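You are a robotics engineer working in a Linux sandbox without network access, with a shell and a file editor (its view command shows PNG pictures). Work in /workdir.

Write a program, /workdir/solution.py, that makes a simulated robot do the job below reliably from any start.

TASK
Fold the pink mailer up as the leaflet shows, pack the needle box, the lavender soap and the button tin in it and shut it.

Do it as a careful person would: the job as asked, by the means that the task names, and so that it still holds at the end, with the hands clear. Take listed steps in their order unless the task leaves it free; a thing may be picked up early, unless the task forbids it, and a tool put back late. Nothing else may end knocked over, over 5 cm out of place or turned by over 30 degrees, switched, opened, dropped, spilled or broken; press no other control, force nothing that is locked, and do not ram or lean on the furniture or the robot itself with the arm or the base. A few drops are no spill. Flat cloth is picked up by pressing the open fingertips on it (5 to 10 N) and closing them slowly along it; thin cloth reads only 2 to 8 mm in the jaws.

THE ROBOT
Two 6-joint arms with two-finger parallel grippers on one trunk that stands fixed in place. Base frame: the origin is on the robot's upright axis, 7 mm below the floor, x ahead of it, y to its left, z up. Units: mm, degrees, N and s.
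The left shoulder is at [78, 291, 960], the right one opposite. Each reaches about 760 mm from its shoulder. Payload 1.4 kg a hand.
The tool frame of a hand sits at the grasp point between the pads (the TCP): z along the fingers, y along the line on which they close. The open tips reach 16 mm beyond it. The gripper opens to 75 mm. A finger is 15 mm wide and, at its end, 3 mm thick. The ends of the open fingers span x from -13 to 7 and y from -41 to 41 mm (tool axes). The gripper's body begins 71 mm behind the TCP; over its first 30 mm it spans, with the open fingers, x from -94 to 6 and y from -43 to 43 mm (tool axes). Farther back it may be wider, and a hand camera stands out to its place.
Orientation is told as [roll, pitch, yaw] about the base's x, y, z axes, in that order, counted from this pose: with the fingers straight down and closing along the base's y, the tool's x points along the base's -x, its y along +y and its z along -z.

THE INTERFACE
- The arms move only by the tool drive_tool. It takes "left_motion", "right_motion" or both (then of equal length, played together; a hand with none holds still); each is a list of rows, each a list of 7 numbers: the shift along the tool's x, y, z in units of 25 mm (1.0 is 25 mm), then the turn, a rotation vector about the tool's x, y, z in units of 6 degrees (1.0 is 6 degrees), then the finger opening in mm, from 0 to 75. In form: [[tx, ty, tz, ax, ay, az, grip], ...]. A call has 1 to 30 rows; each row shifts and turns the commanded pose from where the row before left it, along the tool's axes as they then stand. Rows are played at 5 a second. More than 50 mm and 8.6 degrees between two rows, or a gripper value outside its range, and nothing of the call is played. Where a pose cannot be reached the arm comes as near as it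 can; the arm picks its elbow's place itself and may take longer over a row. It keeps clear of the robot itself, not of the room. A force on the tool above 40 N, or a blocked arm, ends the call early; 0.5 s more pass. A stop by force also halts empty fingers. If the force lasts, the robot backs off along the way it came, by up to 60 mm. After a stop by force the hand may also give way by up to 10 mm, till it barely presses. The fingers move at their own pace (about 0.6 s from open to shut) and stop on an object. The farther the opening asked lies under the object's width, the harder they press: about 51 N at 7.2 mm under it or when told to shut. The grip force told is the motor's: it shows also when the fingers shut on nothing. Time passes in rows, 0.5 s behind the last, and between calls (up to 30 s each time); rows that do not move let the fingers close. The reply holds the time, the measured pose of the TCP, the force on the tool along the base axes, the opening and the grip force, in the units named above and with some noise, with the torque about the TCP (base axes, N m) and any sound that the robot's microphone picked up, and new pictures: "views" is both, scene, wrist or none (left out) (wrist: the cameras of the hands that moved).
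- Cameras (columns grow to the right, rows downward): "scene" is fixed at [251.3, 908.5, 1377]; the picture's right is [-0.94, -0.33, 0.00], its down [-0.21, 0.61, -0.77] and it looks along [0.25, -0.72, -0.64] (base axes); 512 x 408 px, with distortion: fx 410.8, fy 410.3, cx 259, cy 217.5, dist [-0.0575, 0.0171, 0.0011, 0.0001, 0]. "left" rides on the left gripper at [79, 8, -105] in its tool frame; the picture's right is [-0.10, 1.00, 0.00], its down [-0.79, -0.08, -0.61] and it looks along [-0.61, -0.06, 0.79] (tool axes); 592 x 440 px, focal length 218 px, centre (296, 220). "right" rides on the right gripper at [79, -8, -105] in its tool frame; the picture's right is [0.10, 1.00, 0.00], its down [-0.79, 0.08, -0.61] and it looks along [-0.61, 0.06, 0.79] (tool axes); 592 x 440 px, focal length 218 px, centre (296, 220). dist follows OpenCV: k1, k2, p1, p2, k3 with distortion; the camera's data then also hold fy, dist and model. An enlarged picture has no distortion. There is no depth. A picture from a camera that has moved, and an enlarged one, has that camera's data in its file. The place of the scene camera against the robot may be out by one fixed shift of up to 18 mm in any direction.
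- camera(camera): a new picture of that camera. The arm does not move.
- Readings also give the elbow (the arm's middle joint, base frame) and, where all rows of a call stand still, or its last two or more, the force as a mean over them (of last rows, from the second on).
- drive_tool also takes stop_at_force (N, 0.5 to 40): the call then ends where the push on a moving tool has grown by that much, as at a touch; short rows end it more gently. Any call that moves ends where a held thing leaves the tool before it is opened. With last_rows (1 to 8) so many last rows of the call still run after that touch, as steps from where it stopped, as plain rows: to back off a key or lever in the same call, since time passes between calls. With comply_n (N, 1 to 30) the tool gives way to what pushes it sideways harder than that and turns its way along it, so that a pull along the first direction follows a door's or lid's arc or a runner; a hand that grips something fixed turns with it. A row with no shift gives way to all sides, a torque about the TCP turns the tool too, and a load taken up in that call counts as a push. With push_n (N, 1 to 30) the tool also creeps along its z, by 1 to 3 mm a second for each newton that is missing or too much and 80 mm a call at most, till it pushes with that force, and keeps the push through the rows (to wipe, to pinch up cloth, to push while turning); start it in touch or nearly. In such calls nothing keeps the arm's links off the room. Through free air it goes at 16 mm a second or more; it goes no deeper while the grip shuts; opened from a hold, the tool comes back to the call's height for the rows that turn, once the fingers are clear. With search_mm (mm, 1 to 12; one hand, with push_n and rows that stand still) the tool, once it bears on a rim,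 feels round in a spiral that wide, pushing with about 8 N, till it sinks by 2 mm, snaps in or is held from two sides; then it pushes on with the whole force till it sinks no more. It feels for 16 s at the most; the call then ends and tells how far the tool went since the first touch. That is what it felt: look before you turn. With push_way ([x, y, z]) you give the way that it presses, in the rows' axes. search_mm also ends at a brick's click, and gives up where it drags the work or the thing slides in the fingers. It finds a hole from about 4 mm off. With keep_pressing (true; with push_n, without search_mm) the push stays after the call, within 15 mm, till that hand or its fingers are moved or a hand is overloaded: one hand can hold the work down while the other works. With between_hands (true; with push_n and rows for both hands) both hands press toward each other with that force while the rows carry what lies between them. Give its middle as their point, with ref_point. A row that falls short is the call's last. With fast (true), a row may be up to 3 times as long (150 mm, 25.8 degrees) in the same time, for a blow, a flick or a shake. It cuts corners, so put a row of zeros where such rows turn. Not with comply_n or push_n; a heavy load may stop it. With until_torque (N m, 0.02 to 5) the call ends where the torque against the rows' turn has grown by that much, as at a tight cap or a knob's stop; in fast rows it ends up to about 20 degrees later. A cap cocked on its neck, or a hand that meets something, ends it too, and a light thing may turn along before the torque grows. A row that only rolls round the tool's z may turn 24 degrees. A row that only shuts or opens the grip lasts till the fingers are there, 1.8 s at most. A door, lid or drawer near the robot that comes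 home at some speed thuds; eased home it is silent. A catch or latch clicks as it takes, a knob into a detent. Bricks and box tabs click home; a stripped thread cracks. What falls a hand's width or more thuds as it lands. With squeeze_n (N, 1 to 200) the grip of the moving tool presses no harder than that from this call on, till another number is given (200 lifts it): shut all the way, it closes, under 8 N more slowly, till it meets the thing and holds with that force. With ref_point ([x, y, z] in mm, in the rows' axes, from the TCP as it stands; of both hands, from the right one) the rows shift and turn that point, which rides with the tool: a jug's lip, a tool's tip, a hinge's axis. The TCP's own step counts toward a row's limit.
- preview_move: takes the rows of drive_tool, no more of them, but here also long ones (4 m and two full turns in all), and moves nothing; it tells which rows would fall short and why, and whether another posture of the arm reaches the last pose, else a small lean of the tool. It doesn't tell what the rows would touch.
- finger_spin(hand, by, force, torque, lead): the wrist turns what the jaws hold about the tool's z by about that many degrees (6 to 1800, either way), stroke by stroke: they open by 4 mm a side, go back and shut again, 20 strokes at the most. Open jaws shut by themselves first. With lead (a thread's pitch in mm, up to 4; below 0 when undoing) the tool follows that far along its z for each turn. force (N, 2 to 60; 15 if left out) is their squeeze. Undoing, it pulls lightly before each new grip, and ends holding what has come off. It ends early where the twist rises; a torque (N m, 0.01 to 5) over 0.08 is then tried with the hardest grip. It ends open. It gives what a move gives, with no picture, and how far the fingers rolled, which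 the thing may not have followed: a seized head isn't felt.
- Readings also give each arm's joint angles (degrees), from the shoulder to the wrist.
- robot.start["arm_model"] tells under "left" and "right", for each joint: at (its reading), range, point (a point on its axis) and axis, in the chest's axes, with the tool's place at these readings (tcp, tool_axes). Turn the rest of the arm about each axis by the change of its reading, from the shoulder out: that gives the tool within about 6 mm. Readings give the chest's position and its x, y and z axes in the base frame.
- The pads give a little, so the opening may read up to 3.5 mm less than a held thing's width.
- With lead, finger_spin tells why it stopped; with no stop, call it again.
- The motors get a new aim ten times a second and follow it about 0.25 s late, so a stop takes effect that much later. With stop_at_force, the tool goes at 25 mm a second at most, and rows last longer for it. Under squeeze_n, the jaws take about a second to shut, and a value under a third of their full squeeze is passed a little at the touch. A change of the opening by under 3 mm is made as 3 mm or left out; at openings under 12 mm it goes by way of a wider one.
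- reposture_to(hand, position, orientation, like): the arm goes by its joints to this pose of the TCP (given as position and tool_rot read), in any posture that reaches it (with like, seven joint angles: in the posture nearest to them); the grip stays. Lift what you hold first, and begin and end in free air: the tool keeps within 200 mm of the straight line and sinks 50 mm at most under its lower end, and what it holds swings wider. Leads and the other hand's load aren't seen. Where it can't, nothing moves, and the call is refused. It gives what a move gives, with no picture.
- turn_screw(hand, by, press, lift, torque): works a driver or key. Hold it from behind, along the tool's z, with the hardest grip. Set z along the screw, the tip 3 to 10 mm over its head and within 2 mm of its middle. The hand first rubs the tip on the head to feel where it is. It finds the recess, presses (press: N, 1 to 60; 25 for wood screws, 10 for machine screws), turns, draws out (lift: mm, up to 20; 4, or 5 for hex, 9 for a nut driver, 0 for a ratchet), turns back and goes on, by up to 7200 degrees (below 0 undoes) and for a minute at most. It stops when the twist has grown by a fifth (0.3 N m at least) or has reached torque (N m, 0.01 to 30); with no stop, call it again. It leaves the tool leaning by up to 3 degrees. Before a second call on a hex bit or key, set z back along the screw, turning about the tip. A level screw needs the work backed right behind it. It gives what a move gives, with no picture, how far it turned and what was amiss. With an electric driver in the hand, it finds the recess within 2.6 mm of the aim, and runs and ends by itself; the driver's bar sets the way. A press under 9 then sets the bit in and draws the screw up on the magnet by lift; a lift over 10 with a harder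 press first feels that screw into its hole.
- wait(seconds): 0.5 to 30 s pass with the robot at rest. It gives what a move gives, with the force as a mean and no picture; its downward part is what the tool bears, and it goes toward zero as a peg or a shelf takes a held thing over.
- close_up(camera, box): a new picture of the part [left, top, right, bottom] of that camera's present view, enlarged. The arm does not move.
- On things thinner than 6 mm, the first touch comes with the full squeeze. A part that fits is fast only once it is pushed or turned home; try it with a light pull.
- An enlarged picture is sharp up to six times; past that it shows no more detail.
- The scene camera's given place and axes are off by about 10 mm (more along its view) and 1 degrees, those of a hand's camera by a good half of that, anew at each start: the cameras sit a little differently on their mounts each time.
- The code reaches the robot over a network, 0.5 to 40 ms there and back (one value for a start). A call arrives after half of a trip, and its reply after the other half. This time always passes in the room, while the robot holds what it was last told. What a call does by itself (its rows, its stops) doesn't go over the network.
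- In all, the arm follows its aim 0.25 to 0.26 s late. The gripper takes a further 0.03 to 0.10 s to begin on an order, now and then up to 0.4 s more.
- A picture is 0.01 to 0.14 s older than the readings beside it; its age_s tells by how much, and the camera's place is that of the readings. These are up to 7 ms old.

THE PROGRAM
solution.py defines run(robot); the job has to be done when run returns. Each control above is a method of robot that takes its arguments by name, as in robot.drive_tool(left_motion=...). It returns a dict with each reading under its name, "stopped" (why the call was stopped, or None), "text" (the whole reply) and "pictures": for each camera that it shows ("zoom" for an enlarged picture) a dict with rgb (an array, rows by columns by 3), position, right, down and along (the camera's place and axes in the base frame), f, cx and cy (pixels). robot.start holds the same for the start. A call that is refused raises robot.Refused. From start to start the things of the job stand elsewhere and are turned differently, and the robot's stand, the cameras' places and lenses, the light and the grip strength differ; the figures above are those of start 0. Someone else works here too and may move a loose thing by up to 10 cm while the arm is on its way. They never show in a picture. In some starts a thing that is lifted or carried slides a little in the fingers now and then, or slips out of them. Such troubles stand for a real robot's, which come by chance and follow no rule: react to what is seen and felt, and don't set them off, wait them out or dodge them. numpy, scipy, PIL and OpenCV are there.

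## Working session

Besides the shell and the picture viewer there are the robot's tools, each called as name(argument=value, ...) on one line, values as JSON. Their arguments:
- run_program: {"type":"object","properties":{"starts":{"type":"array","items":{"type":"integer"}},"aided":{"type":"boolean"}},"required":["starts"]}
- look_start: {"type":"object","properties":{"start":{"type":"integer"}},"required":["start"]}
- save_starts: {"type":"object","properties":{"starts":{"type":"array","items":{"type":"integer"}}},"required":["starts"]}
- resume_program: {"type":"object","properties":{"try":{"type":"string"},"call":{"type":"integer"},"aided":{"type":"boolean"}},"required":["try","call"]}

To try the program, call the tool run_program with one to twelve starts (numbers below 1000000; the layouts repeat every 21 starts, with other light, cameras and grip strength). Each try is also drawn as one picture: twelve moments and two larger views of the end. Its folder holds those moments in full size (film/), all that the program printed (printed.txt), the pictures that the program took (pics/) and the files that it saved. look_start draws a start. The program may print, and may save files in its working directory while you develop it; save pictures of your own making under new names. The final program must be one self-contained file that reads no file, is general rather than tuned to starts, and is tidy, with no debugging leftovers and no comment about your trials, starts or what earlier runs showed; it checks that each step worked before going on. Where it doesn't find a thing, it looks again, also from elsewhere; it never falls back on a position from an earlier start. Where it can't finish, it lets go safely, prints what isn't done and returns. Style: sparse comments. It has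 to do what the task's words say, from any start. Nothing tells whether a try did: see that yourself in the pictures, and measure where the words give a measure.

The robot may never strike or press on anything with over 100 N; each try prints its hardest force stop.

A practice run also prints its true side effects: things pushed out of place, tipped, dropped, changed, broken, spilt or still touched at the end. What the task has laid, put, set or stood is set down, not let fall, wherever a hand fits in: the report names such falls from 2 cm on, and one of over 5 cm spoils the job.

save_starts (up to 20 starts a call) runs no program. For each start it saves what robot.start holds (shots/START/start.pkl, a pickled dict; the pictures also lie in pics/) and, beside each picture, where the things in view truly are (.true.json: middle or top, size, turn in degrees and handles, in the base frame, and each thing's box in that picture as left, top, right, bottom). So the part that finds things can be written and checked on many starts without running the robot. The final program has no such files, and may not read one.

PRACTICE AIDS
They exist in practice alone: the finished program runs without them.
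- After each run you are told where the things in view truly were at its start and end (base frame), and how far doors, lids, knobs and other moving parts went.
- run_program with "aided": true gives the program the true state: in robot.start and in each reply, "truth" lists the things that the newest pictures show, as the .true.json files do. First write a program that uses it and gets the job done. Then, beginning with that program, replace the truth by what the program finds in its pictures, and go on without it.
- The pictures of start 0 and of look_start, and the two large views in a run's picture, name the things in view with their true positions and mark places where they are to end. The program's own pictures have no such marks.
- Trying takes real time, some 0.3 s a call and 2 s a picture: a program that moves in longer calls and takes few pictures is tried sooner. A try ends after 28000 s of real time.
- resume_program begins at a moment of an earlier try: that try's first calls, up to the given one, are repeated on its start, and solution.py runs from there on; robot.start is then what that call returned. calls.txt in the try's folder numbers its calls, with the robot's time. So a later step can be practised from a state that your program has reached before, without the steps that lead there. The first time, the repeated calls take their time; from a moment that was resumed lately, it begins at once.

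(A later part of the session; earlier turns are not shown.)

View /workdir/v/a.png

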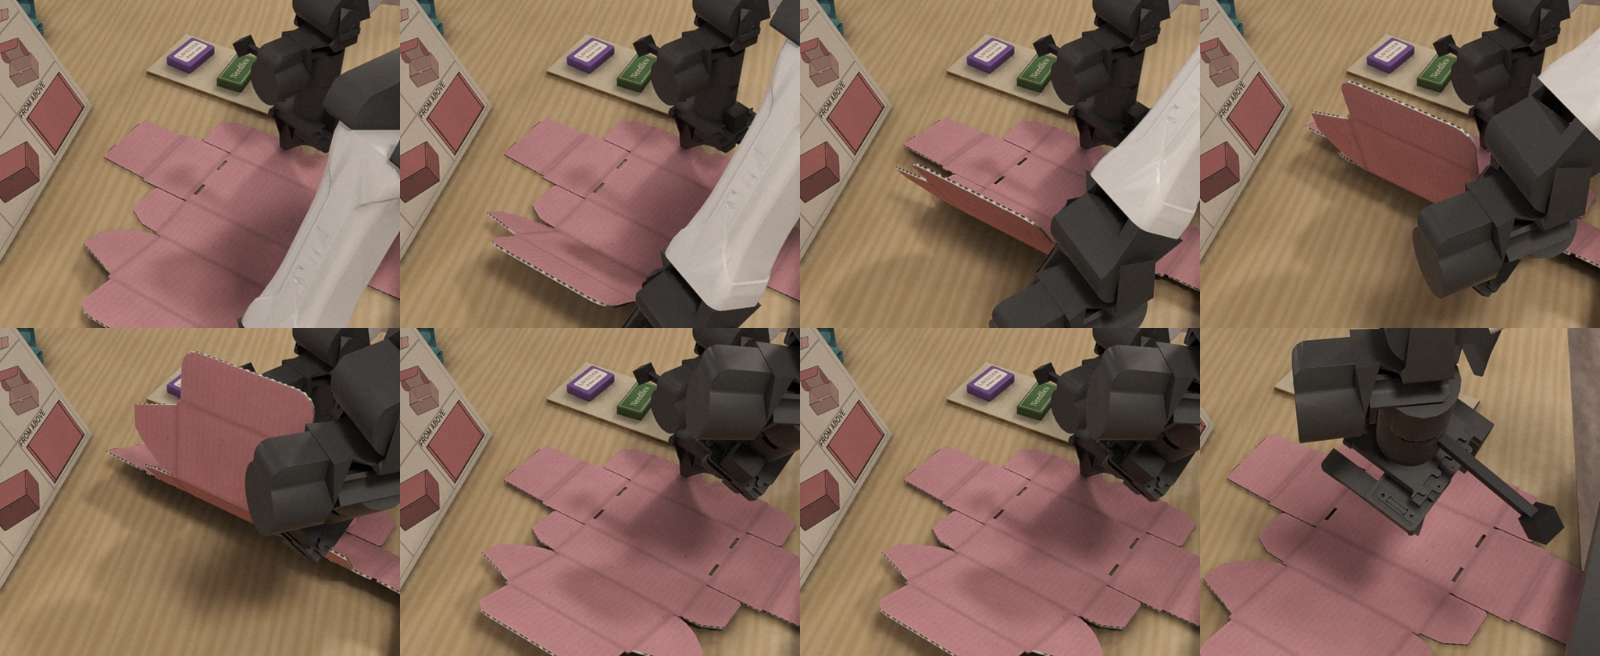

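```bash
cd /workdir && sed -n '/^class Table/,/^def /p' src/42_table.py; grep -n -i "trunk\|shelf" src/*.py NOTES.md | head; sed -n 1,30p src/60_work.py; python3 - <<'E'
import re,glob,numpy as np
rows=[]
for f in sorted(glob.glob('/workdir/runs/1[1-4][0-9]_start*/log.txt')):
    for l in open(f):
        m=re.search(r'>> start_front.*== \d+ \[(\d+), (-?\d+), \d+\] y(-?\d+) (t\d+)? ?front=(\d+)',l)
        if m:
            x,y,yaw=map(int,m.groups()[:3]);a=np.radians(yaw)
            s=-1 if np.cos(a)>0 else 1
            c=lambda u,v:(round(x+u*np.cos(a)-v*np.sin(a)),round(y+u*np.sin(a)+v*np.cos(a)))
            rows.append((c(s*251,54),c(s*251,-54),f.split('/')[3],m[4],m[5]))
for r in sorted(rows)[:22]: print(*r)
print([r for r in rows if int(r[4])<18])
E
```

```text
class Table:
    """The table top: where it ends, where the low board lies on it and where anything tall stands."""

    def __init__(self, views, blank, things):
        self.height, self.things = blank.table, things
        grid, shades = table_grid(self.height, CELL), []
        for view in views:
            pixels = view.project(grid + BOARD * Z)
            tones, clear = view.sample(pixels), view.clear(pixels)
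            if (clear & is_wood(tones)).sum() > 2000:
                tones -= np.median(tones[clear & is_wood(tones)], 0)
                shades.append(np.where(clear[..., None] & (tones[..., 2:] > -0.7), tones[..., :2], 9))
        shades = np.sort(shades, 0)
        median = np.take_along_axis(shades, (shades < 9).sum(0, keepdims=True) // 2, 0)[0]
        pink, warm = np.moveaxis(cv2.medianBlur(median, 3), 2, 0)
        wood, covered = (abs(pink) < 0.06) & (abs(warm - 0.05) < 0.12), blank.distance(grid) < 12
        middle = (grid[..., 0] < 480) & (abs(grid[..., 1] - 150) < 400) & ~covered
        self.offset, self.inward = front_edge(grid[middle], wood[middle])
        top = self.inland(grid) > 12
        near = np.zeros_like(top)
        for thing in things:
            thing.middle = brightest_spot(thing, views, grid[top & (grid[..., 0] < 800)] + (BOARD + 9) * Z)
            near |= np.linalg.norm(grid - thing.middle, axis=2) < 125
        strange = top & ~wood & ~covered
        taken = ndimage.binary_dilation(ndimage.binary_opening(strange, iterations=4), np.ones((3, 3)), 3, strange)
        self.low, self.tall = (CELL * ndimage.distance_transform_edt(~chart) - 4 for chart in (
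            taken, ndimage.binary_opening(taken & ~near & (grid[..., 0] > 600), iterations=4)))

    def chart_board(self):
        """Add the board round the row of things, for in some light its colour is that of the table."""
        spots = np.array([thing.middle[:2] for thing in self.things])
        axes = np.linalg.svd(spots - spots.mean(0))[2].T
        grid = (table_grid(self.height, CELL)[..., :2] - spots.mean(0)) @ axes
        self.low = np.minimum(self.low, box_distance(grid, 0, BOARD_SIZE / 2))

    def inland(self, points):
        return points @ self.inward - self.offset

    def room(self, points):
        """How far points are from everything on the table but the mailer."""
        index = cells(points)
        gaps = np.hypot(self.low[index], np.maximum(points[..., 2] - self.height - BOARD, 0))
        for thing in self.things:
            if not thing.packed:
                gaps = np.minimum(gaps, thing.distance(points))
        return np.minimum(gaps, self.tall[index])

    def lack(self, mailer, poses):
        """By how many mm the mailer would lack room, or a stand for its floor, in each of some poses."""
        def placed(points):
            return points @ np.swapaxes(spin(Z, poses[..., 2]), -1, -2) + poses[..., None, :] * [1, 1, 0]

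        turns, shifts = (each[EDGE_PANEL[::5]] for each in mailer.moved(0, 0, 0).placements())
        outline = shifts + np.einsum('nij,nj->ni', turns, EDGE_POINT[::5])
        feet = np.array([(u, v, 0) for u in (-80, 80) for v in (-50, 50)])
        room = np.min([self.room(placed(part)).min(-1) for part in np.array_split(outline, 1 + poses.size // 2000)], 0)
        return np.maximum(18 - room, 20 - self.inland(placed(feet)).min(-1))


def front_edge(spots, wood):
# ---------------------------------------------------------------- working with both hands

Plan = collections.namedtuple('Plan', 'cost arm path hold', defaults=[None] * 3)
EASY, HARD = 28, 60  # costs of plans
POSES = np.stack(np.meshgrid(range(320, 501, 15), range(-160, 381, 15), range(-220, 31, 5), indexing='ij'), -1)


def apart(poses, others):
    """About how many mm the mailer's rim moves between poses."""
    return np.linalg.norm((poses - others) * [1, 1, 3], axis=-1)


def way_lengths(pose, toll):
    """The length of the best way from a pose to each of the others, with a toll for each one that it passes."""
    direct, steps = apart(POSES, pose), apart(POSES[:3, :3, :3], POSES[1, 1, 1])
    lengths = np.where(direct < direct.min() + 10, direct, 1e5)
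    for _ in range(90):
        lengths = np.minimum(lengths, ndimage.grey_erosion(lengths, structure=-steps, mode='nearest') + toll)
    return lengths.ravel()


def pushed(mailer, point, way, middle, gyration):
    """The poses that the mailer goes through when it is pushed one way at a point, all in its own axes."""
    step = gyration / 12
    rate = np.degrees(np.cross(point - middle, way)[2] * step / gyration ** 2)
    yaws = mailer.yaw + rate * np.arange(1, 17)
    places = mailer.at(*middle) + np.cumsum(spin(Z, yaws - rate / 2) @ way * step, 0) - spin(Z, yaws) @ middle
    return np.vstack([mailer.pose, np.c_[places[:, :2], yaws]])


(109, 363) (68, 263) 120_start56 t5 6
(141, 482) (66, 405) 116_start14 t7 7
(149, 335) (126, 229) 140_start182 t6 6
(149, 338) (138, 231) 120_start27 t4 14
(152, 442) (90, 354) 139_start140 t13 10
(166, 443) (101, 357) 123_start77 t6 6
(170, 205) (193, 311) 116_start16 None 18
(172, 352) (139, 249) 125_start98 t4 15
(173, -6) (148, 99) 123_start58 None 10
(174, 379) (149, 274) 116_start6 None 17
(175, 9) (121, 102) 139_start158 t3 16
(176, 380) (141, 278) 140_start174 t1 19
(177, 231) (205, 335) 120_start37 None 19
(178, 384) (141, 282) 123_start69 None 17
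(178, 390) (141, 288) 137_start132 t1 20
(179, 345) (160, 238) 125_start90 t1 16
(183, 444) (110, 365) 137_start128 None 16
(190, 297) (133, 205) 137_start126 None 21
(190, 458) (113, 383) 137_start140 t7 14
(192, 366) (155, 264) 118_start35 None 18
(194, 297) (138, 204) 116_start0 None 18
(194, 307) (140, 214) 140_start168 t1 21
[((248, -126), (177, -45), '116_start12', 't1', '16'), ((141, 482), (66, 405), '116_start14', 't7', '7'), ((174, 379), (149, 274), '116_start6', None, '17'), ((231, 389), (145, 324), '116_start7', None, '13'), ((196, 286), (157, 186), '118_start21', None, '17'), ((211, 451), (131, 378), '118_start23', None, '16'), ((227, 49), (167, 138), '118_start25', None, '12'), ((221, 31), (156, 117), '118_start26', None, '12'), ((231, 393), (144, 329), '118_start28', None, '14'), ((254, 392), (154, 350), '118_start36', 't1', '16'), ((237, 382), (158, 309), '118_start39', None, '15'), ((149, 338), (138, 231), '120_start27', 't4', '14'), ((263, 184), (209, 91), '120_start31', 't1', '16'), ((251, -128), (178, -48), '120_start33', None, '10'), ((216, 396), (131, 330), '120_start49', None, '16'), ((109, 363), (68, 263), '120_start56', 't5', '6'), ((248, 391), (150, 347), '120_start57', 't1', '16'), ((208, 434), (127, 363), '123_start44', None, '14'), ((173, -6), (148, 99), '123_start58', None, '10'), ((178, 384), (141, 282), '123_start69', None, '17'), ((223, 408), (136, 344), '123_start70', None, '16'), ((166, 443), (101, 357), '123_start77', 't6', '6'), ((247, 392), (149, 348), '123_start78', 't1', '16'), ((222, 382), (145, 307), '125_start102', None, '10'), ((216, 472), (137, 399), '125_start86', None, '10'), ((179, 345), (160, 238), '125_start90', 't1', '16'), ((222, 409), (135, 345), '125_start91', None, '16'), ((287, 238), (222, 152), '125_start94', 't1',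 '17'), ((172, 352), (139, 249), '125_start98', 't4', '15'), ((242, 391), (144, 346), '125_start99', None, '10'), ((183, 444), (110, 365), '137_start128', None, '16'), ((190, 458), (113, 383), '137_start140', 't7', '14'), ((152, 442), (90, 354), '139_start140', 't13', '10'), ((175, 9), (121, 102), '139_start158', 't3', '16'), ((149, 335), (126, 229), '140_start182', 't6', '6')]
```

```bash
cd /workdir
grep -n -A4 "^def beyond" src/*.py; sed -n '/    def stroke/,/    def route/p' src/45_plan.py; grep -n -A16 "^def behind" src/55_strokes.py; cat exp/walk.py
```

```text
src/55_strokes.py:9:def beyond(values, limit, scale):
src/55_strokes.py-10-    return (np.maximum(values - limit, 0) / scale) ** 2
src/55_strokes.py-11-
src/55_strokes.py-12-
src/55_strokes.py-13-def rim(shape, edge):
    def stroke(self, arm, points, others=(), limit=90):
        """Choose the hand's attitude at each point of a stroke; returns its cost and its waypoints.

        A point names at (a place, or a function of the attitudes) and the mailer's shape by then. It may
        name the attitudes allowed (options), a cost of them (wish) and the panels that the fingers may touch.
        """
        layers, grip = [], 0
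        for point in points:
            grip = point.get('grip', grip)
            axes = point.get('options', point['shape'].axes @ ATTITUDES)
            cost = point.get('wish', lambda _: 0)(axes) + np.zeros(len(axes))
            axes, cost = axes[cost < 25], cost[cost < 25]
            at = point['at'](axes) if callable(point['at']) else np.tile(point['at'], (len(axes), 1))
            q, slack = arm.joints_for(at, axes)
            q += arm.offsets
            if 'first' in point:
                slack = np.minimum(slack, arm.slack(*entry(point, axes)))
            cost += point.get('toll', 0) + 3 / np.maximum(slack - 2, 0.1) + (q[:, 4] / 75) ** 8
            cost += ('wary' in point) * beyond(-slack, -9, 2.5)
            borne = (at[:, 2] > self.table.height + 5) | (self.table.inland(at) > 15)
            at, axes, q, cost = (values[borne & (slack > 3.5)] for values in (at, axes, q, cost))
            before = np.zeros(len(q), int)
            if layers:
                _, last_axes, last_q, last_cost, _ = layers[-1]
                last_axes = point.get('turned', np.eye(3)) @ last_axes
                change = 12 * point.get('steady', 1) * (3 - axes.reshape(-1, 9) @ last_axes.reshape(-1, 9).T)
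                change += last_cost + 99 * (abs(q[:, 5:] - last_q[:, 5]) > point.get('roll', 70))
                before, cost = change.argmin(1), cost + change.min(1)
            order, enough = np.argsort(cost), limit
            for first in range(0, len(order), 100):
                batch = order[first:first + 100]
                if cost[batch[0]] < enough:
                    cost[batch] += self.hindrance(arm, q[batch], grip, point, others)
                    enough = min(enough, cost[batch].min() + (0.01 if point is points[-1] else 20))
            if not (cost < enough).any():
                return np.inf, None
            layers.append([values[cost < enough] for values in (at, axes, q, cost, before)])
        path, index = [], layers[-1][3].argmin()
        for point, (at, axes, q, _, before) in zip(points[::-1], layers[::-1]):
            path.insert(0, dict(point, at=at[index], axes=axes[index], q=q[index]))
            index = before[index]
        return layers[-1][3].min(), path

    def route(self, arm, goal, mailer, grip=None):
20:def behind(shape, edge, force=0, gap=0, reach=13, **more):
21-    """A stroke's point with the fingertips behind a panel, bearing on its edge or just inside of it."""
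22-    place, outward, normal = rim(shape, edge)
23-    lowest = shape.table + np.clip(0.4 * (place[2] - shape.table) - 4, 1, 7)
24-
25-    def slope(tools):
26-        return np.maximum(np.degrees(np.arctan2(-tools[..., 2] @ normal, -tools[..., 2] @ outward)), 0)
27-
28-    def at(tools):
29-        angle = slope(tools)[..., None]
30-        face, back = cos(angle) * normal - sin(angle) * outward, cos(angle) * outward + sin(angle) * normal
31-        tip = place - back * reach - face * (thickness(tools, face, reach) + CARD / 2 + gap)
32-        sunk = np.maximum(lowest + thickness(tools, -Z) - tip[..., 2:], 0)
33-        return tip + back * sunk / np.maximum(back[..., 2:], 0.3)
34-
35-    def wish(tools):
36-        return beyond(slope(tools), 45, 10) + beyond(-tools[..., 0] @ normal, 0.2, 0.12)
exec(open('/workdir/exp/lays.py').read())
import io
def one(n):
    o=io.StringIO();t0=time.time();notes=[]
    with contextlib.redirect_stdout(o):
        H=layout(n);H.table.tall=4*ndimage.distance_transform_edt(~ndimage.binary_opening(H.table.tall<=0,iterations=10));shifts=0
        H.arrange(lid_prying,crosswise(H.mailer),EASY-6)
        for _ in range(40):
            task=next(H.to_do(),None)
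            if not task: break
            name=task[0].__name__+''.join(str(getattr(x,'name',x))[0] for x in task[1:]);k=len(o.getvalue());print('>>',name)
            try:
                task[0](*task[1:]);c=int(re.findall(r'plan (-?\d+)',o.getvalue()[k:])[-1])
                if c>=EASY+8*(name=='tuck_in'): notes.append(f'{name}={c}')
            except Trouble as e:
                notes.append(f'{name}:{e}'.replace('the hands do not reach','NO').upper());old=H.table,H.mailer.pose
                if task[0].__name__=='pack': task[1].packed=True;continue
                G=job_at((400,20,-85));G.mailer.state[5:]=H.mailer.state[5:];adopt(G.rig)
                try: getattr(G,task[0].__name__)(*task[1:])
                except Trouble: break
                H.mailer.state[5:]=G.mailer.state[5:]
    open(f'/tmp/walk{n}.txt','w').write(o.getvalue())
    print(n,f"{H.rig.robot.robot.t:.0f}s cpu {time.time()-t0:.0f} shifts {o.getvalue().count('shift')}",*notes,flush=True)
with multiprocessing.get_context('fork').Pool(2) as P: P.map(one,[int(a) for a in sys.argv[1:]] or range(20),1)
```

```bash
cd /workdir && grep -h "bias" runs/1{37,39,40}_start*/log.txt | awk 'NR%2==0' | sed 's/.*bias \[ *//' | awk '{print $1}' | sort -n | tr '\n' ' '; python3 - <<'E'
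import sys;sys.path.insert(0,'exp')
from ed import sub
p='src/70_job.py'
sub(p,"""SQUARE = vec(400, 20, -85)  # a pose in which most steps are in easy reach
""","""SQUARE = vec(400, 20, -85)  # a pose in which most steps are in easy reach
TRUNK = 168  # how far ahead the trunk overhangs the table
""")
sub(p,"""def angles(start, end, step=18):""",'''def off_trunk(mailer, strokes):
    """Some strokes with a toll for a side of the flat blank that lies under the trunk, where it cannot rise."""
    toll = np.clip(TRUNK + 251 * abs(cos(mailer.yaw)) - mailer.centre[0], 0, 45) * 0.7
    return [[dict(first, toll=toll), *onward] for first, *onward in strokes]


def angles(start, end, step=18):''')
sub(p,"""            return ([shoving(shapes, edge, 1, step=20, reach=34) for edge in lid_edges()],""","""            return (off_trunk(mailer, [shoving(shapes, edge, 1, step=20, reach=34) for edge in lid_edges()]),""")
sub(p,"""    return [prying(shapes, ('tuck', (u, 307.5), (0, 1)), 8.5) for u in (-40, 40)], pins(mailer, FLOOR_SPOTS, 26)""","""    strokes = [prying(shapes, ('tuck', (u, 307.5), (0, 1)), 8.5) for u in (-40, 40)]
    return off_trunk(mailer, strokes), pins(mailer, FLOOR_SPOTS, 26)""")
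E
./build.sh exp/full.py; cat > exp/walk3.py <<'E'
exec(open('/workdir/exp/lays.py').read())
import io
def one(n):
    o=io.StringIO();t0=time.time();notes=[]
    with contextlib.redirect_stdout(o):
        H=layout(n);H.table.tall=4*ndimage.distance_transform_edt(~ndimage.binary_opening(H.table.tall<=0,iterations=10));shifts=0
        H.arrange(lid_prying,crosswise(H.mailer),EASY-6);notes.append(f"s{o.getvalue().count('shift')}")
        for _ in range(3):
            task=next(H.to_do(),None)
            name=task[0].__name__;k=len(o.getvalue());print('>>',name)
            try:
                task[0](*task[1:]);c=int(re.findall(r'plan (-?\d+)',o.getvalue()[k:])[-1]);m=H.mailer
                notes.append(f"{name}={c} s{o.getvalue()[k:].count('shift')} {m.pose.round().astype(int)} tip{m.centre[0]-251*abs(cos(m.yaw)):.0f} |")
            except Trouble as e:
                notes.append(f'{name}:{e}'.upper());break
    print(n,f"cpu {time.time()-t0:.0f}",*notes,flush=True)
with multiprocessing.get_context('fork').Pool(2) as P: P.map(one,[int(a) for a in sys.argv[1:]] or range(21),1)
E
time OMP_NUM_THREADS=1 python3 exp/walk3.py
```

```text
-20. -19.5 -19. -13.7 -11.7 -11.6 -11.5 -11.1 -10.8 -10. -9.5 -8.3 -8. -6.7 -4.3 -4.2 -3.7 -2.5 -2.4 -1.5 -1.2 -1.1 -1.1 -0.8 -0.8 -0.7 -0. 0. 0.2 0.7 4.4 4.5 7.6 9.4 13.3 13.8 1 cpu 6 s1 start_lid=16 s0 [376 110 -44] tip195 | start_front=2 s0 [376 110 -44] tip195 | fold_front=7 s0 [376 110 -44] tip195 |
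0 cpu 7 s1 start_lid=13 s0 [385 122 -34] tip177 | start_front=2 s0 [385 122 -34] tip177 | fold_front=6 s0 [385 122 -34] tip177 |
3 cpu 7 s1 start_lid=14 s0 [411 110 -35] tip205 | start_front=2 s0 [411 110 -35] tip205 | fold_front=5 s0 [411 110 -35] tip205 |
4 cpu 4 s0 start_lid=22 s0 [ 402  229 -148] tip189 | start_front=1 s0 [ 402  229 -148] tip189 | fold_front=11 s0 [ 402  229 -148] tip189 |
5 cpu 5 s1 start_lid=16 s0 [ 402  197 -148] tip189 | start_front=1 s0 [ 402  197 -148] tip189 | fold_front=9 s0 [ 402  197 -148] tip189 |
2 cpu 18 s1 start_lid=21 s0 [344 245 -52] tip188 | start_front=3 s0 [344 245 -52] tip188 | fold_front=9 s1 [320 300 -38] tip122 |
6 cpu 9 s2 start_lid=23 s0 [422 265  -9] tip175 | start_front=4 s0 [422 265  -9] tip175 | fold_front=5 s0 [422 265  -9] tip175 |
8 cpu 7 s1 start_lid=24 s0 [ 408  137 -138] tip222 | start_front=1 s0 [ 408  137 -138] tip222 | fold_front=8 s0 [ 408  137 -138] tip222 |
7 cpu 16 s1 start_lid=20 s0 [330 174 -51] tip173 | start_front=2 s0 [330 174 -51] tip173 | fold_front=5 s1 [379 179 -28] tip158 |
9 cpu 4 s0 start_lid=14 s0 [438 -27 -31] tip223 | start_front=1 s0 [438 -27 -31] tip223 | fold_front=6 s0 [438 -27 -31] tip223 |
10 cpu 6 s2 start_lid=26 s0 [475  13 -34] tip268 | start_front=2 s0 [475  13 -34] tip268 | fold_front=6 s0 [475  13 -34] tip268 |
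11 cpu 5 s1 start_lid=16 s0 [ 393  184 -145] tip188 | start_front=1 s0 [ 393  184 -145] tip188 | fold_front=9 s0 [ 393  184 -145] tip188 |
12 cpu 4 s0 start_lid=18 s0 [ 401   77 -139] tip212 | start_front=2 s0 [ 401   77 -139] tip212 | fold_front=7 s0 [ 401   77 -139] tip212 |
13 cpu 6 s1 start_lid=12 s0 [388  53 -39] tip192 | start_front=1 s0 [388  53 -39] tip192 | fold_front=6 s0 [388  53 -39] tip192 |
14 cpu 11 s3 start_lid=22 s0 [397 234 -28] tip175 | start_front=2 s0 [397 234 -28] tip175 | fold_front=6 s0 [397 234 -28] tip175 |
15 cpu 17 s0 start_lid=15 s0 [299 142 -65] tip193 | start_front=4 s1 [366 140 -65] tip260 | fold_front=6 s1 [416 133 -40] tip224 |
16 cpu 12 s1 start_lid=10 s0 [ 422  223 -190] tip175 | start_front=10 s3 [ 379  125 -153] tip155 | fold_front=7 s0 [ 379  125 -153] tip155 |
17 cpu 7 s1 start_lid=15 s0 [396  80 -36] tip193 | start_front=2 s0 [396  80 -36] tip193 | fold_front=5 s0 [396  80 -36] tip193 |
18 cpu 9 s2 start_lid=18 s0 [369 171 -43] tip186 | start_front=2 s0 [369 171 -43] tip186 | fold_front=6 s0 [369 171 -43] tip186 |
19 cpu 11 s3 start_lid=15 s0 [434  28 -32] tip221 | start_front=1 s0 [434  28 -32] tip221 | fold_front=6 s0 [434  28 -32] tip221 |
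20 cpu 7 s2 start_lid=21 s0 [445  61 -37] tip243 | start_front=2 s0 [445  61 -37] tip243 | fold_front=5 s0 [445  61 -37] tip243 |
real	1m32.168s
user	2m57.847s
sys	0m1.021s
```

```bash
cd /workdir && grep -A4 ">> start_front" runs/139_start163/log.txt | cut -c1-150; grep -A6 ">> start_front" runs/139_start140/log.txt | cut -c1-150; python3 - <<'E'
import sys;sys.path.insert(0,'exp')
from ed import sub
p='src/70_job.py'
sub(p,"""        self.look({'front': 84})
""","""        self.look({'front': 84})
        if self.mailer['front'] < 38:  # the fingers have passed over the wall, so it is flatter than it looks
            self.mailer['front'] = 10
""")
E
./build.sh exp/full.py; grep -n -A12 "^def pins" src/55_strokes.py; OMP_NUM_THREADS=1 python3 exp/walk.py 16 14; head -12 /tmp/walk16.txt
```

```text
>> start_front    best pose [ 380  125 -155] 2 1
   shift [ 388.  149. -172.] 17 left
== 116 [412, 141, 735] y-177 
plan 8 right sunk-0 == 134 [417, 148, 735] y-176 front=22 lid=17
>> fold_front plan 7 left sunk4 == 156 front=87 fe-=-28 fe+=-28
>> start_front plan 3 left sunk-0 == 140 [327, 254, 748] y-35 t13 front=10 back=13 ~ front=35(10) back=-0(13) fe+=14(0)
WRONG
>> fold_front plan 7 right sunk2 == 162  q0.43 ~ front=33(10) back=-0(13) fe+=15(0)
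WRONG
>> fold_front plan 7 right sunk2 == 183  ~ front=34(10) back=0(13) fe+=16(0)
WRONG
>> fold_front    best pose None 1 69
214:def pins(shape, spots, force=14, **more):
215-    """Holds that press the shut fingertips on some spots of the flat card."""
216-    return [dict(at=shape.at(*spot, CARD / 2), push=-force * Z, shape=shape, wish=upright, **more) for spot in spots]
217-
218-
219-def clasp(shape, wall, side, force=14):
220-    """A hold that takes an ear and turns it down onto the floor, which also stands its wall upright."""
221-    ear, v = (wall + ' ear', side), 1 if wall == 'back' else -1
222-    stood, edge, rest = shape.folded({wall: 93, ear: 90}), (ear, (side * 131, v * 102), (0, v)), 93 - shape[wall]
223-    fingers = shape.way(0, sin(8 + v * rest / 2), -cos(8 + v * rest / 2))
224-    return dict(leading([stood], edge, steady=0)[1], at=rim(stood, edge)[0], first=rim(shape, edge)[0], grip=24, push=-force * Z,
225-                askew=shape.way(-v * rest, 0), roll=360, wish=lambda tools: (angle_to(tools[..., 2], fingers) / 20) ** 2)
226-
16 1392s cpu 54 shifts 8
14 1646s cpu 87 shifts 19 fold_earb1=37
   best pose [ 395  230 -150] 16 1
   shift [ 422.  223. -190.] 8 left
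plan 10 right >> start_lid
plan 10 right sunk0 >> start_front
   best pose [ 380  125 -150] 5 1
   shift [ 366.  115. -160.] 22 left
   shift [ 357.  124. -153.] 18 left
   shift [ 379.  125. -153.] 2 left
plan 10 right sunk0 >> fold_front
plan 7 left sunk0 >> stand_lid
plan 13 right sunk0 >> fold_back
   best pose [ 395   95 -110] 17 1
```

```bash
cd /workdir && for s in 154 164 166 159 170 171 174 178 183 186 168; do echo "--- $s: $(grep -o '^>> [a-z_]* [a-z-]* \?-\?1\?' runs/140_start$s/log.txt | sed 's/ plan//; s/>> //' | sort | uniq -c | awk '$1>1' | tr -s ' \n' ' ') shifts $(grep -c shift runs/140_start$s/log.txt)"; grep -h "TROUBLE\|WRONG\|STOP" runs/140_start$s/log.txt | cut -c1-170; done
```

```text
--- 154:  shifts 13
WRONG
>> roll_side 1 plan 14 right sunk1    ## STOP 395 stopped in row 20 (right hand): the held thing left the tool; the commanded pose is now the measured one
   ## STOP 701 stopped in row 6 (right hand): the held thing left the tool; the commanded pose is now the measured one
--- 164:  2 fold_ear back 1  shifts 9
>> roll_side 1 plan 14 right sunk3    ## STOP 394 stopped in row 21 (right hand): the held thing left the tool; the commanded pose is now the measured one
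   ## STOP 420 stopped in row 7 (right hand): the held thing left the tool; the commanded pose is now the measured one
   ## STOP 423 stopped in row 3 (right hand): the held thing left the tool; the commanded pose is now the measured one
--- 166:  2 fold_ear back 1  shifts 14
--- 159:  shifts 4
   ## STOP 331 stopped in row 5 (right hand): the held thing left the tool; the commanded pose is now the measured one
--- 170:  shifts 18
plan 40 left sunk-4 TROUBLE row 1 (row 1: the arm would meet the robot's body; short by 12.0 mm and 3.0 degrees)
WRONG
plan 11 right sunk2 TROUBLE row 1 (row 1: the arm can't take that pose from this posture; short by 0.0 mm and 3.0 degrees)
--- 171:  3 fold_ear back 1  shifts 8
>> fold_ear back 1 plan 27 right sunk1    ## STOP 252 stopped in row 7 (left hand): the force on the tool passed its limit at 40 N (the readings are from after the stop);
TROUBLE stopped in row 7 (left hand): the force on the tool passed its limit at 40 N (the readings are from after the stop); the commanded pose is now the measured one
   ## STOP 420 stopped in row 4 (right hand): the held thing left the tool; the commanded pose is now the measured one
   ## STOP 492 stopped in row 4 (left hand): the held thing left the tool; the commanded pose is now the measured one
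--- 174:  shifts 14
--- 178:  3 fold_ear back 1 2 fold_ear front -1  shifts 16
WRONG
plan 19 left sunk-0 TROUBLE row 2 (row 2: the arm would meet the robot's body; short by 22.0 mm and 4.0 degrees)
>> roll_side 1 plan 17 right sunk-0    ## STOP 497 stopped in row 20 (right hand): the held thing left the tool; the commanded pose is now the measured one
--- 183:  2 fold_back 2 fold_ear back 1  shifts 8
TROUBLE row 1 (row 1: the arm can't take that pose from this posture; short by 0.0 mm and 3.0 degrees)
>> roll_side 1 plan 22 right sunk1    ## STOP 396 stopped in row 21 (right hand): the held thing left the tool; the commanded pose is now the measured one
   ## STOP 487 stopped in row 4 (left hand): the held thing left the tool; the commanded pose is now the measured one
--- 186:  2 fold_ear back 1  shifts 16
   ## STOP 489 stopped in row 1 (right hand): the held thing left the tool; the commanded pose is now the measured one
   ## STOP 573 stopped in row 4 (left hand): the held thing left the tool; the commanded pose is now the measured one
--- 168:  2 fold_ear back 1  shifts 8
   ## STOP 469 stopped in row 4 (left hand): the held thing left the tool; the commanded pose is now the measured one
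```

```bash
cd /workdir && ./build.sh exp/full.py && mkdir -p bak/142 && cp -r src solution.py bak/142/
```

```text
(no output)
```

run_program(starts=[182,190,193,194,195,197,198,200,202,203,205,209], aided=true)

```text
start 182: the program ran to its end; ended at 3068 s after 1266 calls; force stops 2, the hardest at 123 N; side effects: none; picture: runs/142_start182/film.png
truly, at the start (base frame, mm): pink mailer middle [331.0, 326.0, 749.0], turned -72.0 degrees; needle box middle [515.0, -26.0, 763.0], turned -94.0 degrees; pink mailer inside top [334.0, 328.0, 750.0], turned -72.0 degrees; lavender soap middle [609.0, -39.0, 764.0], turned -103.0 degrees; button tin middle [421.0, -12.0, 764.0], turned -98.0 degrees; pink mailer right front ear middle [281.0, 184.0, 749.0], turned to -0.0 degrees (shut 90.0, open 0.0); pink mailer front wall middle [242.0, 298.0, 749.0], turned to 0.0 degrees (shut 90.0, open 0.0); pink mailer right outer wall middle [373.0, 198.0, 749.0], turned to -0.0 degrees (shut 90.0, open 0.0); pink mailer right wall top middle [385.0, 160.0, 749.0], turned to 0.0 degrees (shut 90.0, open 0.0); pink mailer right back ear middle [455.0, 241.0, 749.0], turned to 0.0 degrees (shut 90.0, open 0.0); pink mailer back wall middle [419.0, 355.0, 749.0], turned to -0.0 degrees (shut 90.0, open 0.0); pink mailer right inner wall middle [397.0, 123.0, 749.0], turned to 0.0 degrees (shut 90.0, open 0.0); pink mailer left front ear middle [206.0, 412.0, 749.0], turned to -0.0 degrees (shut 90.0, open 0.0); pink mailer left outer wall middle [289.0, 455.0, 749.0], turned to -0.0 degrees (shut 90.0, open 0.0); pink mailer left back ear middle [380.0, 469.0, 749.0], turned to 0.0 degrees (shut 90.0, open 0.0); pink mailer right lid wing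 middle [541.0, 275.0, 749.0], turned to 0.0 degrees (shut 90.0, open 0.0)
truly, at the end (base frame, mm): pink mailer middle [412.0, 191.0, 749.0], turned -54.0 degrees; pink mailer left wall top middle [356.0, 268.0, 822.0], turned to 87.5 degrees (shut 90.0, open 0.0); pink mailer left lid wing middle [362.0, 263.0, 793.0], turned to 89.2 degrees (shut 90.0, open 0.0); pink mailer left outer wall middle [354.0, 271.0, 786.0], turned to 89.6 degrees (shut 90.0, open 0.0); pink mailer lid middle [412.0, 192.0, 820.0], turned to 91.4 degrees (shut 90.0, open 0.0); pink mailer back wall middle [457.0, 224.0, 786.0], turned to 91.0 degrees (shut 90.0, open 0.0); pink mailer tuck flap middle [368.0, 160.0, 784.0], turned to 88.3 degrees (shut 90.0, open 0.0); pink mailer front wall middle [366.0, 158.0, 785.0], turned to 89.3 degrees (shut 90.0, open 0.0); pink mailer right wall top middle [468.0, 114.0, 822.0], turned to 87.2 degrees (shut 90.0, open 0.0); pink mailer right inner wall middle [466.0, 117.0, 786.0], turned to 92.3 degrees (shut 90.0, open 0.0); pink mailer right outer wall middle [470.0, 112.0, 786.0], turned to 89.6 degrees (shut 90.0, open 0.0)
truly, parts that move: pink mailer right front ear turns from 90 (shut) to 0 (open) degrees: -0 at the start, -25.7 to 144.7 on the way, 89.5 at the end; pink mailer front wall turns from 90 (shut) to 0 (open) degrees: 0 at the start, 0 to 146.4 on the way, 89.3 at the end; pink mailer right outer wall turns from 90 (shut) to 0 (open) degrees: -0 at the start, -2.9 to 92.7 on the way, 89.6 at the end; pink mailer right wall top turns from 90 (shut) to 0 (open) degrees: 0 at the start, -0.2 to 90.2 on the way, 87.2 at the end; pink mailer right back ear turns from 90 (shut) to 0 (open) degrees: 0 at the start, -26.1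 to 146 on the way, 89.5 at the end; pink mailer back wall turns from 90 (shut) to 0 (open) degrees: -0 at the start, -0.5 to 146.2 on the way, 91 at the end; pink mailer right inner wall turns from 90 (shut) to 0 (open) degrees: 0 at the start, 0 to 128.7 on the way, 92.3 at the end; pink mailer left front ear turns from 90 (shut) to 0 (open) degrees: -0 at the start, -25.7 to 144.6 on the way, 89.5 at the end
The mailer is folded, packed and shut.
DONE

start 190: the program ran to its end; ended at 1882 s after 831 calls; force stops 0; side effects: none; picture: runs/142_start190/film.png
truly, at the start (base frame, mm): pink mailer middle [431.0, 182.0, 744.0], turned -70.0 degrees; needle box middle [375.0, -245.0, 759.0], turned 26.0 degrees; pink mailer inside top [435.0, 183.0, 746.0], turned -70.0 degrees; lavender soap middle [339.0, -157.0, 759.0], turned 17.0 degrees; button tin middle [411.0, -333.0, 759.0], turned 22.0 degrees; narrow cream board middle [375.0, -245.0, 747.0], turned 22.0 degrees; pink mailer front wall middle [344.0, 150.0, 744.0], turned to 0.0 degrees (shut 90.0, open 0.0); pink mailer right front ear middle [386.0, 37.0, 744.0], turned to -0.0 degrees (shut 90.0, open 0.0); pink mailer left front ear middle [304.0, 263.0, 744.0], turned to -0.0 degrees (shut 90.0, open 0.0); pink mailer right inner wall middle [504.0, -20.0, 744.0], turned to 0.0 degrees (shut 90.0, open 0.0); pink mailer right outer wall middle [477.0, 55.0, 744.0], turned to -0.0 degrees (shut 90.0, open 0.0); pink mailer right wall top middle [491.0, 17.0, 744.0], turned to 0.0 degrees (shut 90.0, open 0.0); pink mailer left outer wall middle [385.0, 308.0, 744.0], turned to -0.0 degrees (shut 90.0, open 0.0); pink mailer left wall top middle [372.0, 346.0,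 744.0], turned to 0.0 degrees (shut 90.0, open 0.0); pink mailer back wall middle [519.0, 213.0, 744.0], turned to -0.0 degrees (shut 90.0, open 0.0); pink mailer right back ear middle [558.0, 100.0, 744.0], turned to 0.0 degrees (shut 90.0, open 0.0)
truly, at the end (base frame, mm): pink mailer middle [453.0, -38.0, 744.0], turned -69.0 degrees; narrow cream board middle [376.0, -245.0, 747.0], turned 22.0 degrees; pink mailer right front ear middle [458.0, -138.0, 779.0], turned to 89.5 degrees (shut 90.0, open 0.0); pink mailer right wall top middle [487.0, -126.0, 817.0], turned to 88.3 degrees (shut 90.0, open 0.0); pink mailer right outer wall middle [488.0, -129.0, 781.0], turned to 89.6 degrees (shut 90.0, open 0.0); pink mailer right inner wall middle [486.0, -123.0, 781.0], turned to 91.1 degrees (shut 90.0, open 0.0); pink mailer right lid wing middle [485.0, -116.0, 788.0], turned to 93.8 degrees (shut 90.0, open 0.0); pink mailer left wall top middle [418.0, 51.0, 817.0], turned to 89.1 degrees (shut 90.0, open 0.0); pink mailer front wall middle [400.0, -58.0, 780.0], turned to 89.4 degrees (shut 90.0, open 0.0); pink mailer tuck flap middle [402.0, -57.0, 779.0], turned to 88.2 degrees (shut 90.0, open 0.0); pink mailer left outer wall middle [417.0, 54.0, 781.0], turned to 89.6 degrees (shut 90.0, open 0.0); pink mailer left lid wing middle [423.0, 44.0, 788.0], turned to 91.5 degrees (shut 90.0, open 0.0); pink mailer lid middle [453.0, -37.0, 815.0], turned to 91.4 degrees (shut 90.0, open 0.0)
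truly, parts that move: pink mailer front wall turns from 90 (shut) to 0 (open) degrees: 0 at the start, 0 to 150.9 on the way, 89.4 at the end; pink mailer right front ear turns from 90 (shut) to 0 (open) degrees: -0 at the start, -40.1 to 144.9 on the way, 89.5 at the end; pink mailer left front ear turns from 90 (shut) to 0 (open) degrees: -0 at the start, -43.2 to 144.5 on the way, 89.5 at the end; pink mailer right inner wall turns from 90 (shut) to 0 (open) degrees: 0 at the start, 0 to 126.3 on the way, 91.1 at the end; pink mailer right outer wall turns from 90 (shut) to 0 (open) degrees: -0 at the start, -0 to 91.8 on the way, 89.6 at the end; pink mailer right wall top turns from 90 (shut) to 0 (open) degrees: 0 at the start, -0.2 to 91.9 on the way, 88.3 at the end; pink mailer left outer wall turns from 90 (shut) to 0 (open) degrees: -0 at the start, -0 to 90.4 on the way, 89.6 at the end; pink mailer left wall top turns from 90 (shut) to 0 (open) degrees: 0 at the start, -1.9 to 91.6 on the way, 89.1 at the end
The mailer is folded, packed and shut.
DONE

start 193: the program ran to its end; ended at 1759 s after 809 calls; force stops 0; side effects: none; picture: runs/142_start193/film.png
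truly, at the start (base frame, mm): pink mailer middle [402.0, 229.0, 738.0], turned -148.0 degrees; needle box middle [359.0, -264.0, 752.0], turned 16.0 degrees; pink mailer inside top [404.0, 225.0, 739.0], turned -148.0 degrees; lavender soap middle [338.0, -171.0, 753.0], turned 7.0 degrees; button tin middle [379.0, -357.0, 753.0], turned 12.0 degrees; pink mailer right back ear middle [347.0, 88.0, 738.0], turned to 0.0 degrees (shut 90.0, open 0.0); pink mailer right outer wall middle [287.0, 158.0, 738.0], turned to -0.0 degrees (shut 90.0, open 0.0); pink mailer right wall top middle [253.0, 137.0, 738.0], turned to 0.0 degrees (shut 90.0, open 0.0); pink mailer right inner wall middle [219.0, 117.0, 738.0], turned to 0.0 degrees (shut 90.0, open 0.0); pink mailer right lid wing middle [401.0, 12.0, 738.0], turned to 0.0 degrees (shut 90.0, open 0.0); pink mailer back wall middle [450.0, 149.0, 738.0], turned to -0.0 degrees (shut 90.0, open 0.0); narrow cream board middle [359.0, -264.0, 740.0], turned 12.0 degrees; pink mailer right front ear middle [251.0, 244.0, 738.0], turned to -0.0 degrees (shut 90.0, open 0.0); pink mailer lid middle [498.0, 72.0, 738.0], turned to -0.0 degrees (shut 90.0, open 0.0); pink mailer front wall middle [353.0, 308.0, 738.0], turned to 0.0 degrees (shut 90.0, open 0.0); pink mailer tuck flap middle [544.0, -3.0, 738.0], turned to -0.0 degrees (shut 90.0, open 0.0)
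truly, at the end (base frame, mm): pink mailer middle [453.0, -39.0, 738.0], turned -72.0 degrees; narrow cream board middle [359.0, -264.0, 740.0], turned 12.0 degrees; pink mailer right wall top middle [483.0, -129.0, 811.0], turned to 88.9 degrees (shut 90.0, open 0.0); pink mailer right front ear middle [453.0, -139.0, 773.0], turned to 89.5 degrees (shut 90.0, open 0.0); pink mailer right outer wall middle [484.0, -132.0, 775.0], turned to 89.6 degrees (shut 90.0, open 0.0); pink mailer right inner wall middle [482.0, -125.0, 775.0], turned to 90.5 degrees (shut 90.0, open 0.0); pink mailer right lid wing middle [482.0, -118.0, 781.0], turned to 95.3 degrees (shut 90.0, open 0.0); pink mailer left wall top middle [423.0, 52.0, 811.0], turned to 87.5 degrees (shut 90.0, open 0.0); pink mailer front wall middle [399.0, -56.0, 774.0], turned to 89.4 degrees (shut 90.0, open 0.0); pink mailer tuck flap middle [402.0, -55.0, 773.0], turned to 88.2 degrees (shut 90.0, open 0.0); pink mailer left outer wall middle [422.0, 55.0, 775.0], turned to 89.6 degrees (shut 90.0, open 0.0); pink mailer left lid wing middle [428.0, 44.0, 781.0], turned to 92.2 degrees (shut 90.0, open 0.0); pink mailer lid middle [454.0, -38.0, 808.0], turned to 91.5 degrees (shut 90.0, open 0.0)
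truly, parts that move: pink mailer right back ear turns from 90 (shut) to 0 (open) degrees: 0 at the start, -27.9 to 145.7 on the way, 89.5 at the end; pink mailer right outer wall turns from 90 (shut) to 0 (open) degrees: -0 at the start, -2.3 to 92.3 on the way, 89.6 at the end; pink mailer right wall top turns from 90 (shut) to 0 (open) degrees: 0 at the start, -0.1 to 90.6 on the way, 88.9 at the end; pink mailer right inner wall turns from 90 (shut) to 0 (open) degrees: 0 at the start, 0 to 130.6 on the way, 90.5 at the end; pink mailer right lid wing turns from 90 (shut) to 0 (open) degrees: 0 at the start, -0.9 to 162.1 on the way, 95.3 at the end; pink mailer back wall turns from 90 (shut) to 0 (open) degrees: -0 at the start, -0.2 to 147.3 on the way, 90.9 at the end; pink mailer right front ear turns from 90 (shut) to 0 (open) degrees: -0 at the start, -66.8 to 144.2 on the way, 89.5 at the end; pink mailer lid turns from 90 (shut) to 0 (open) degrees: -0 at the start, -84.4 to 109.3 on the way, 91.5 at the end
The mailer is folded, packed and shut.
DONE

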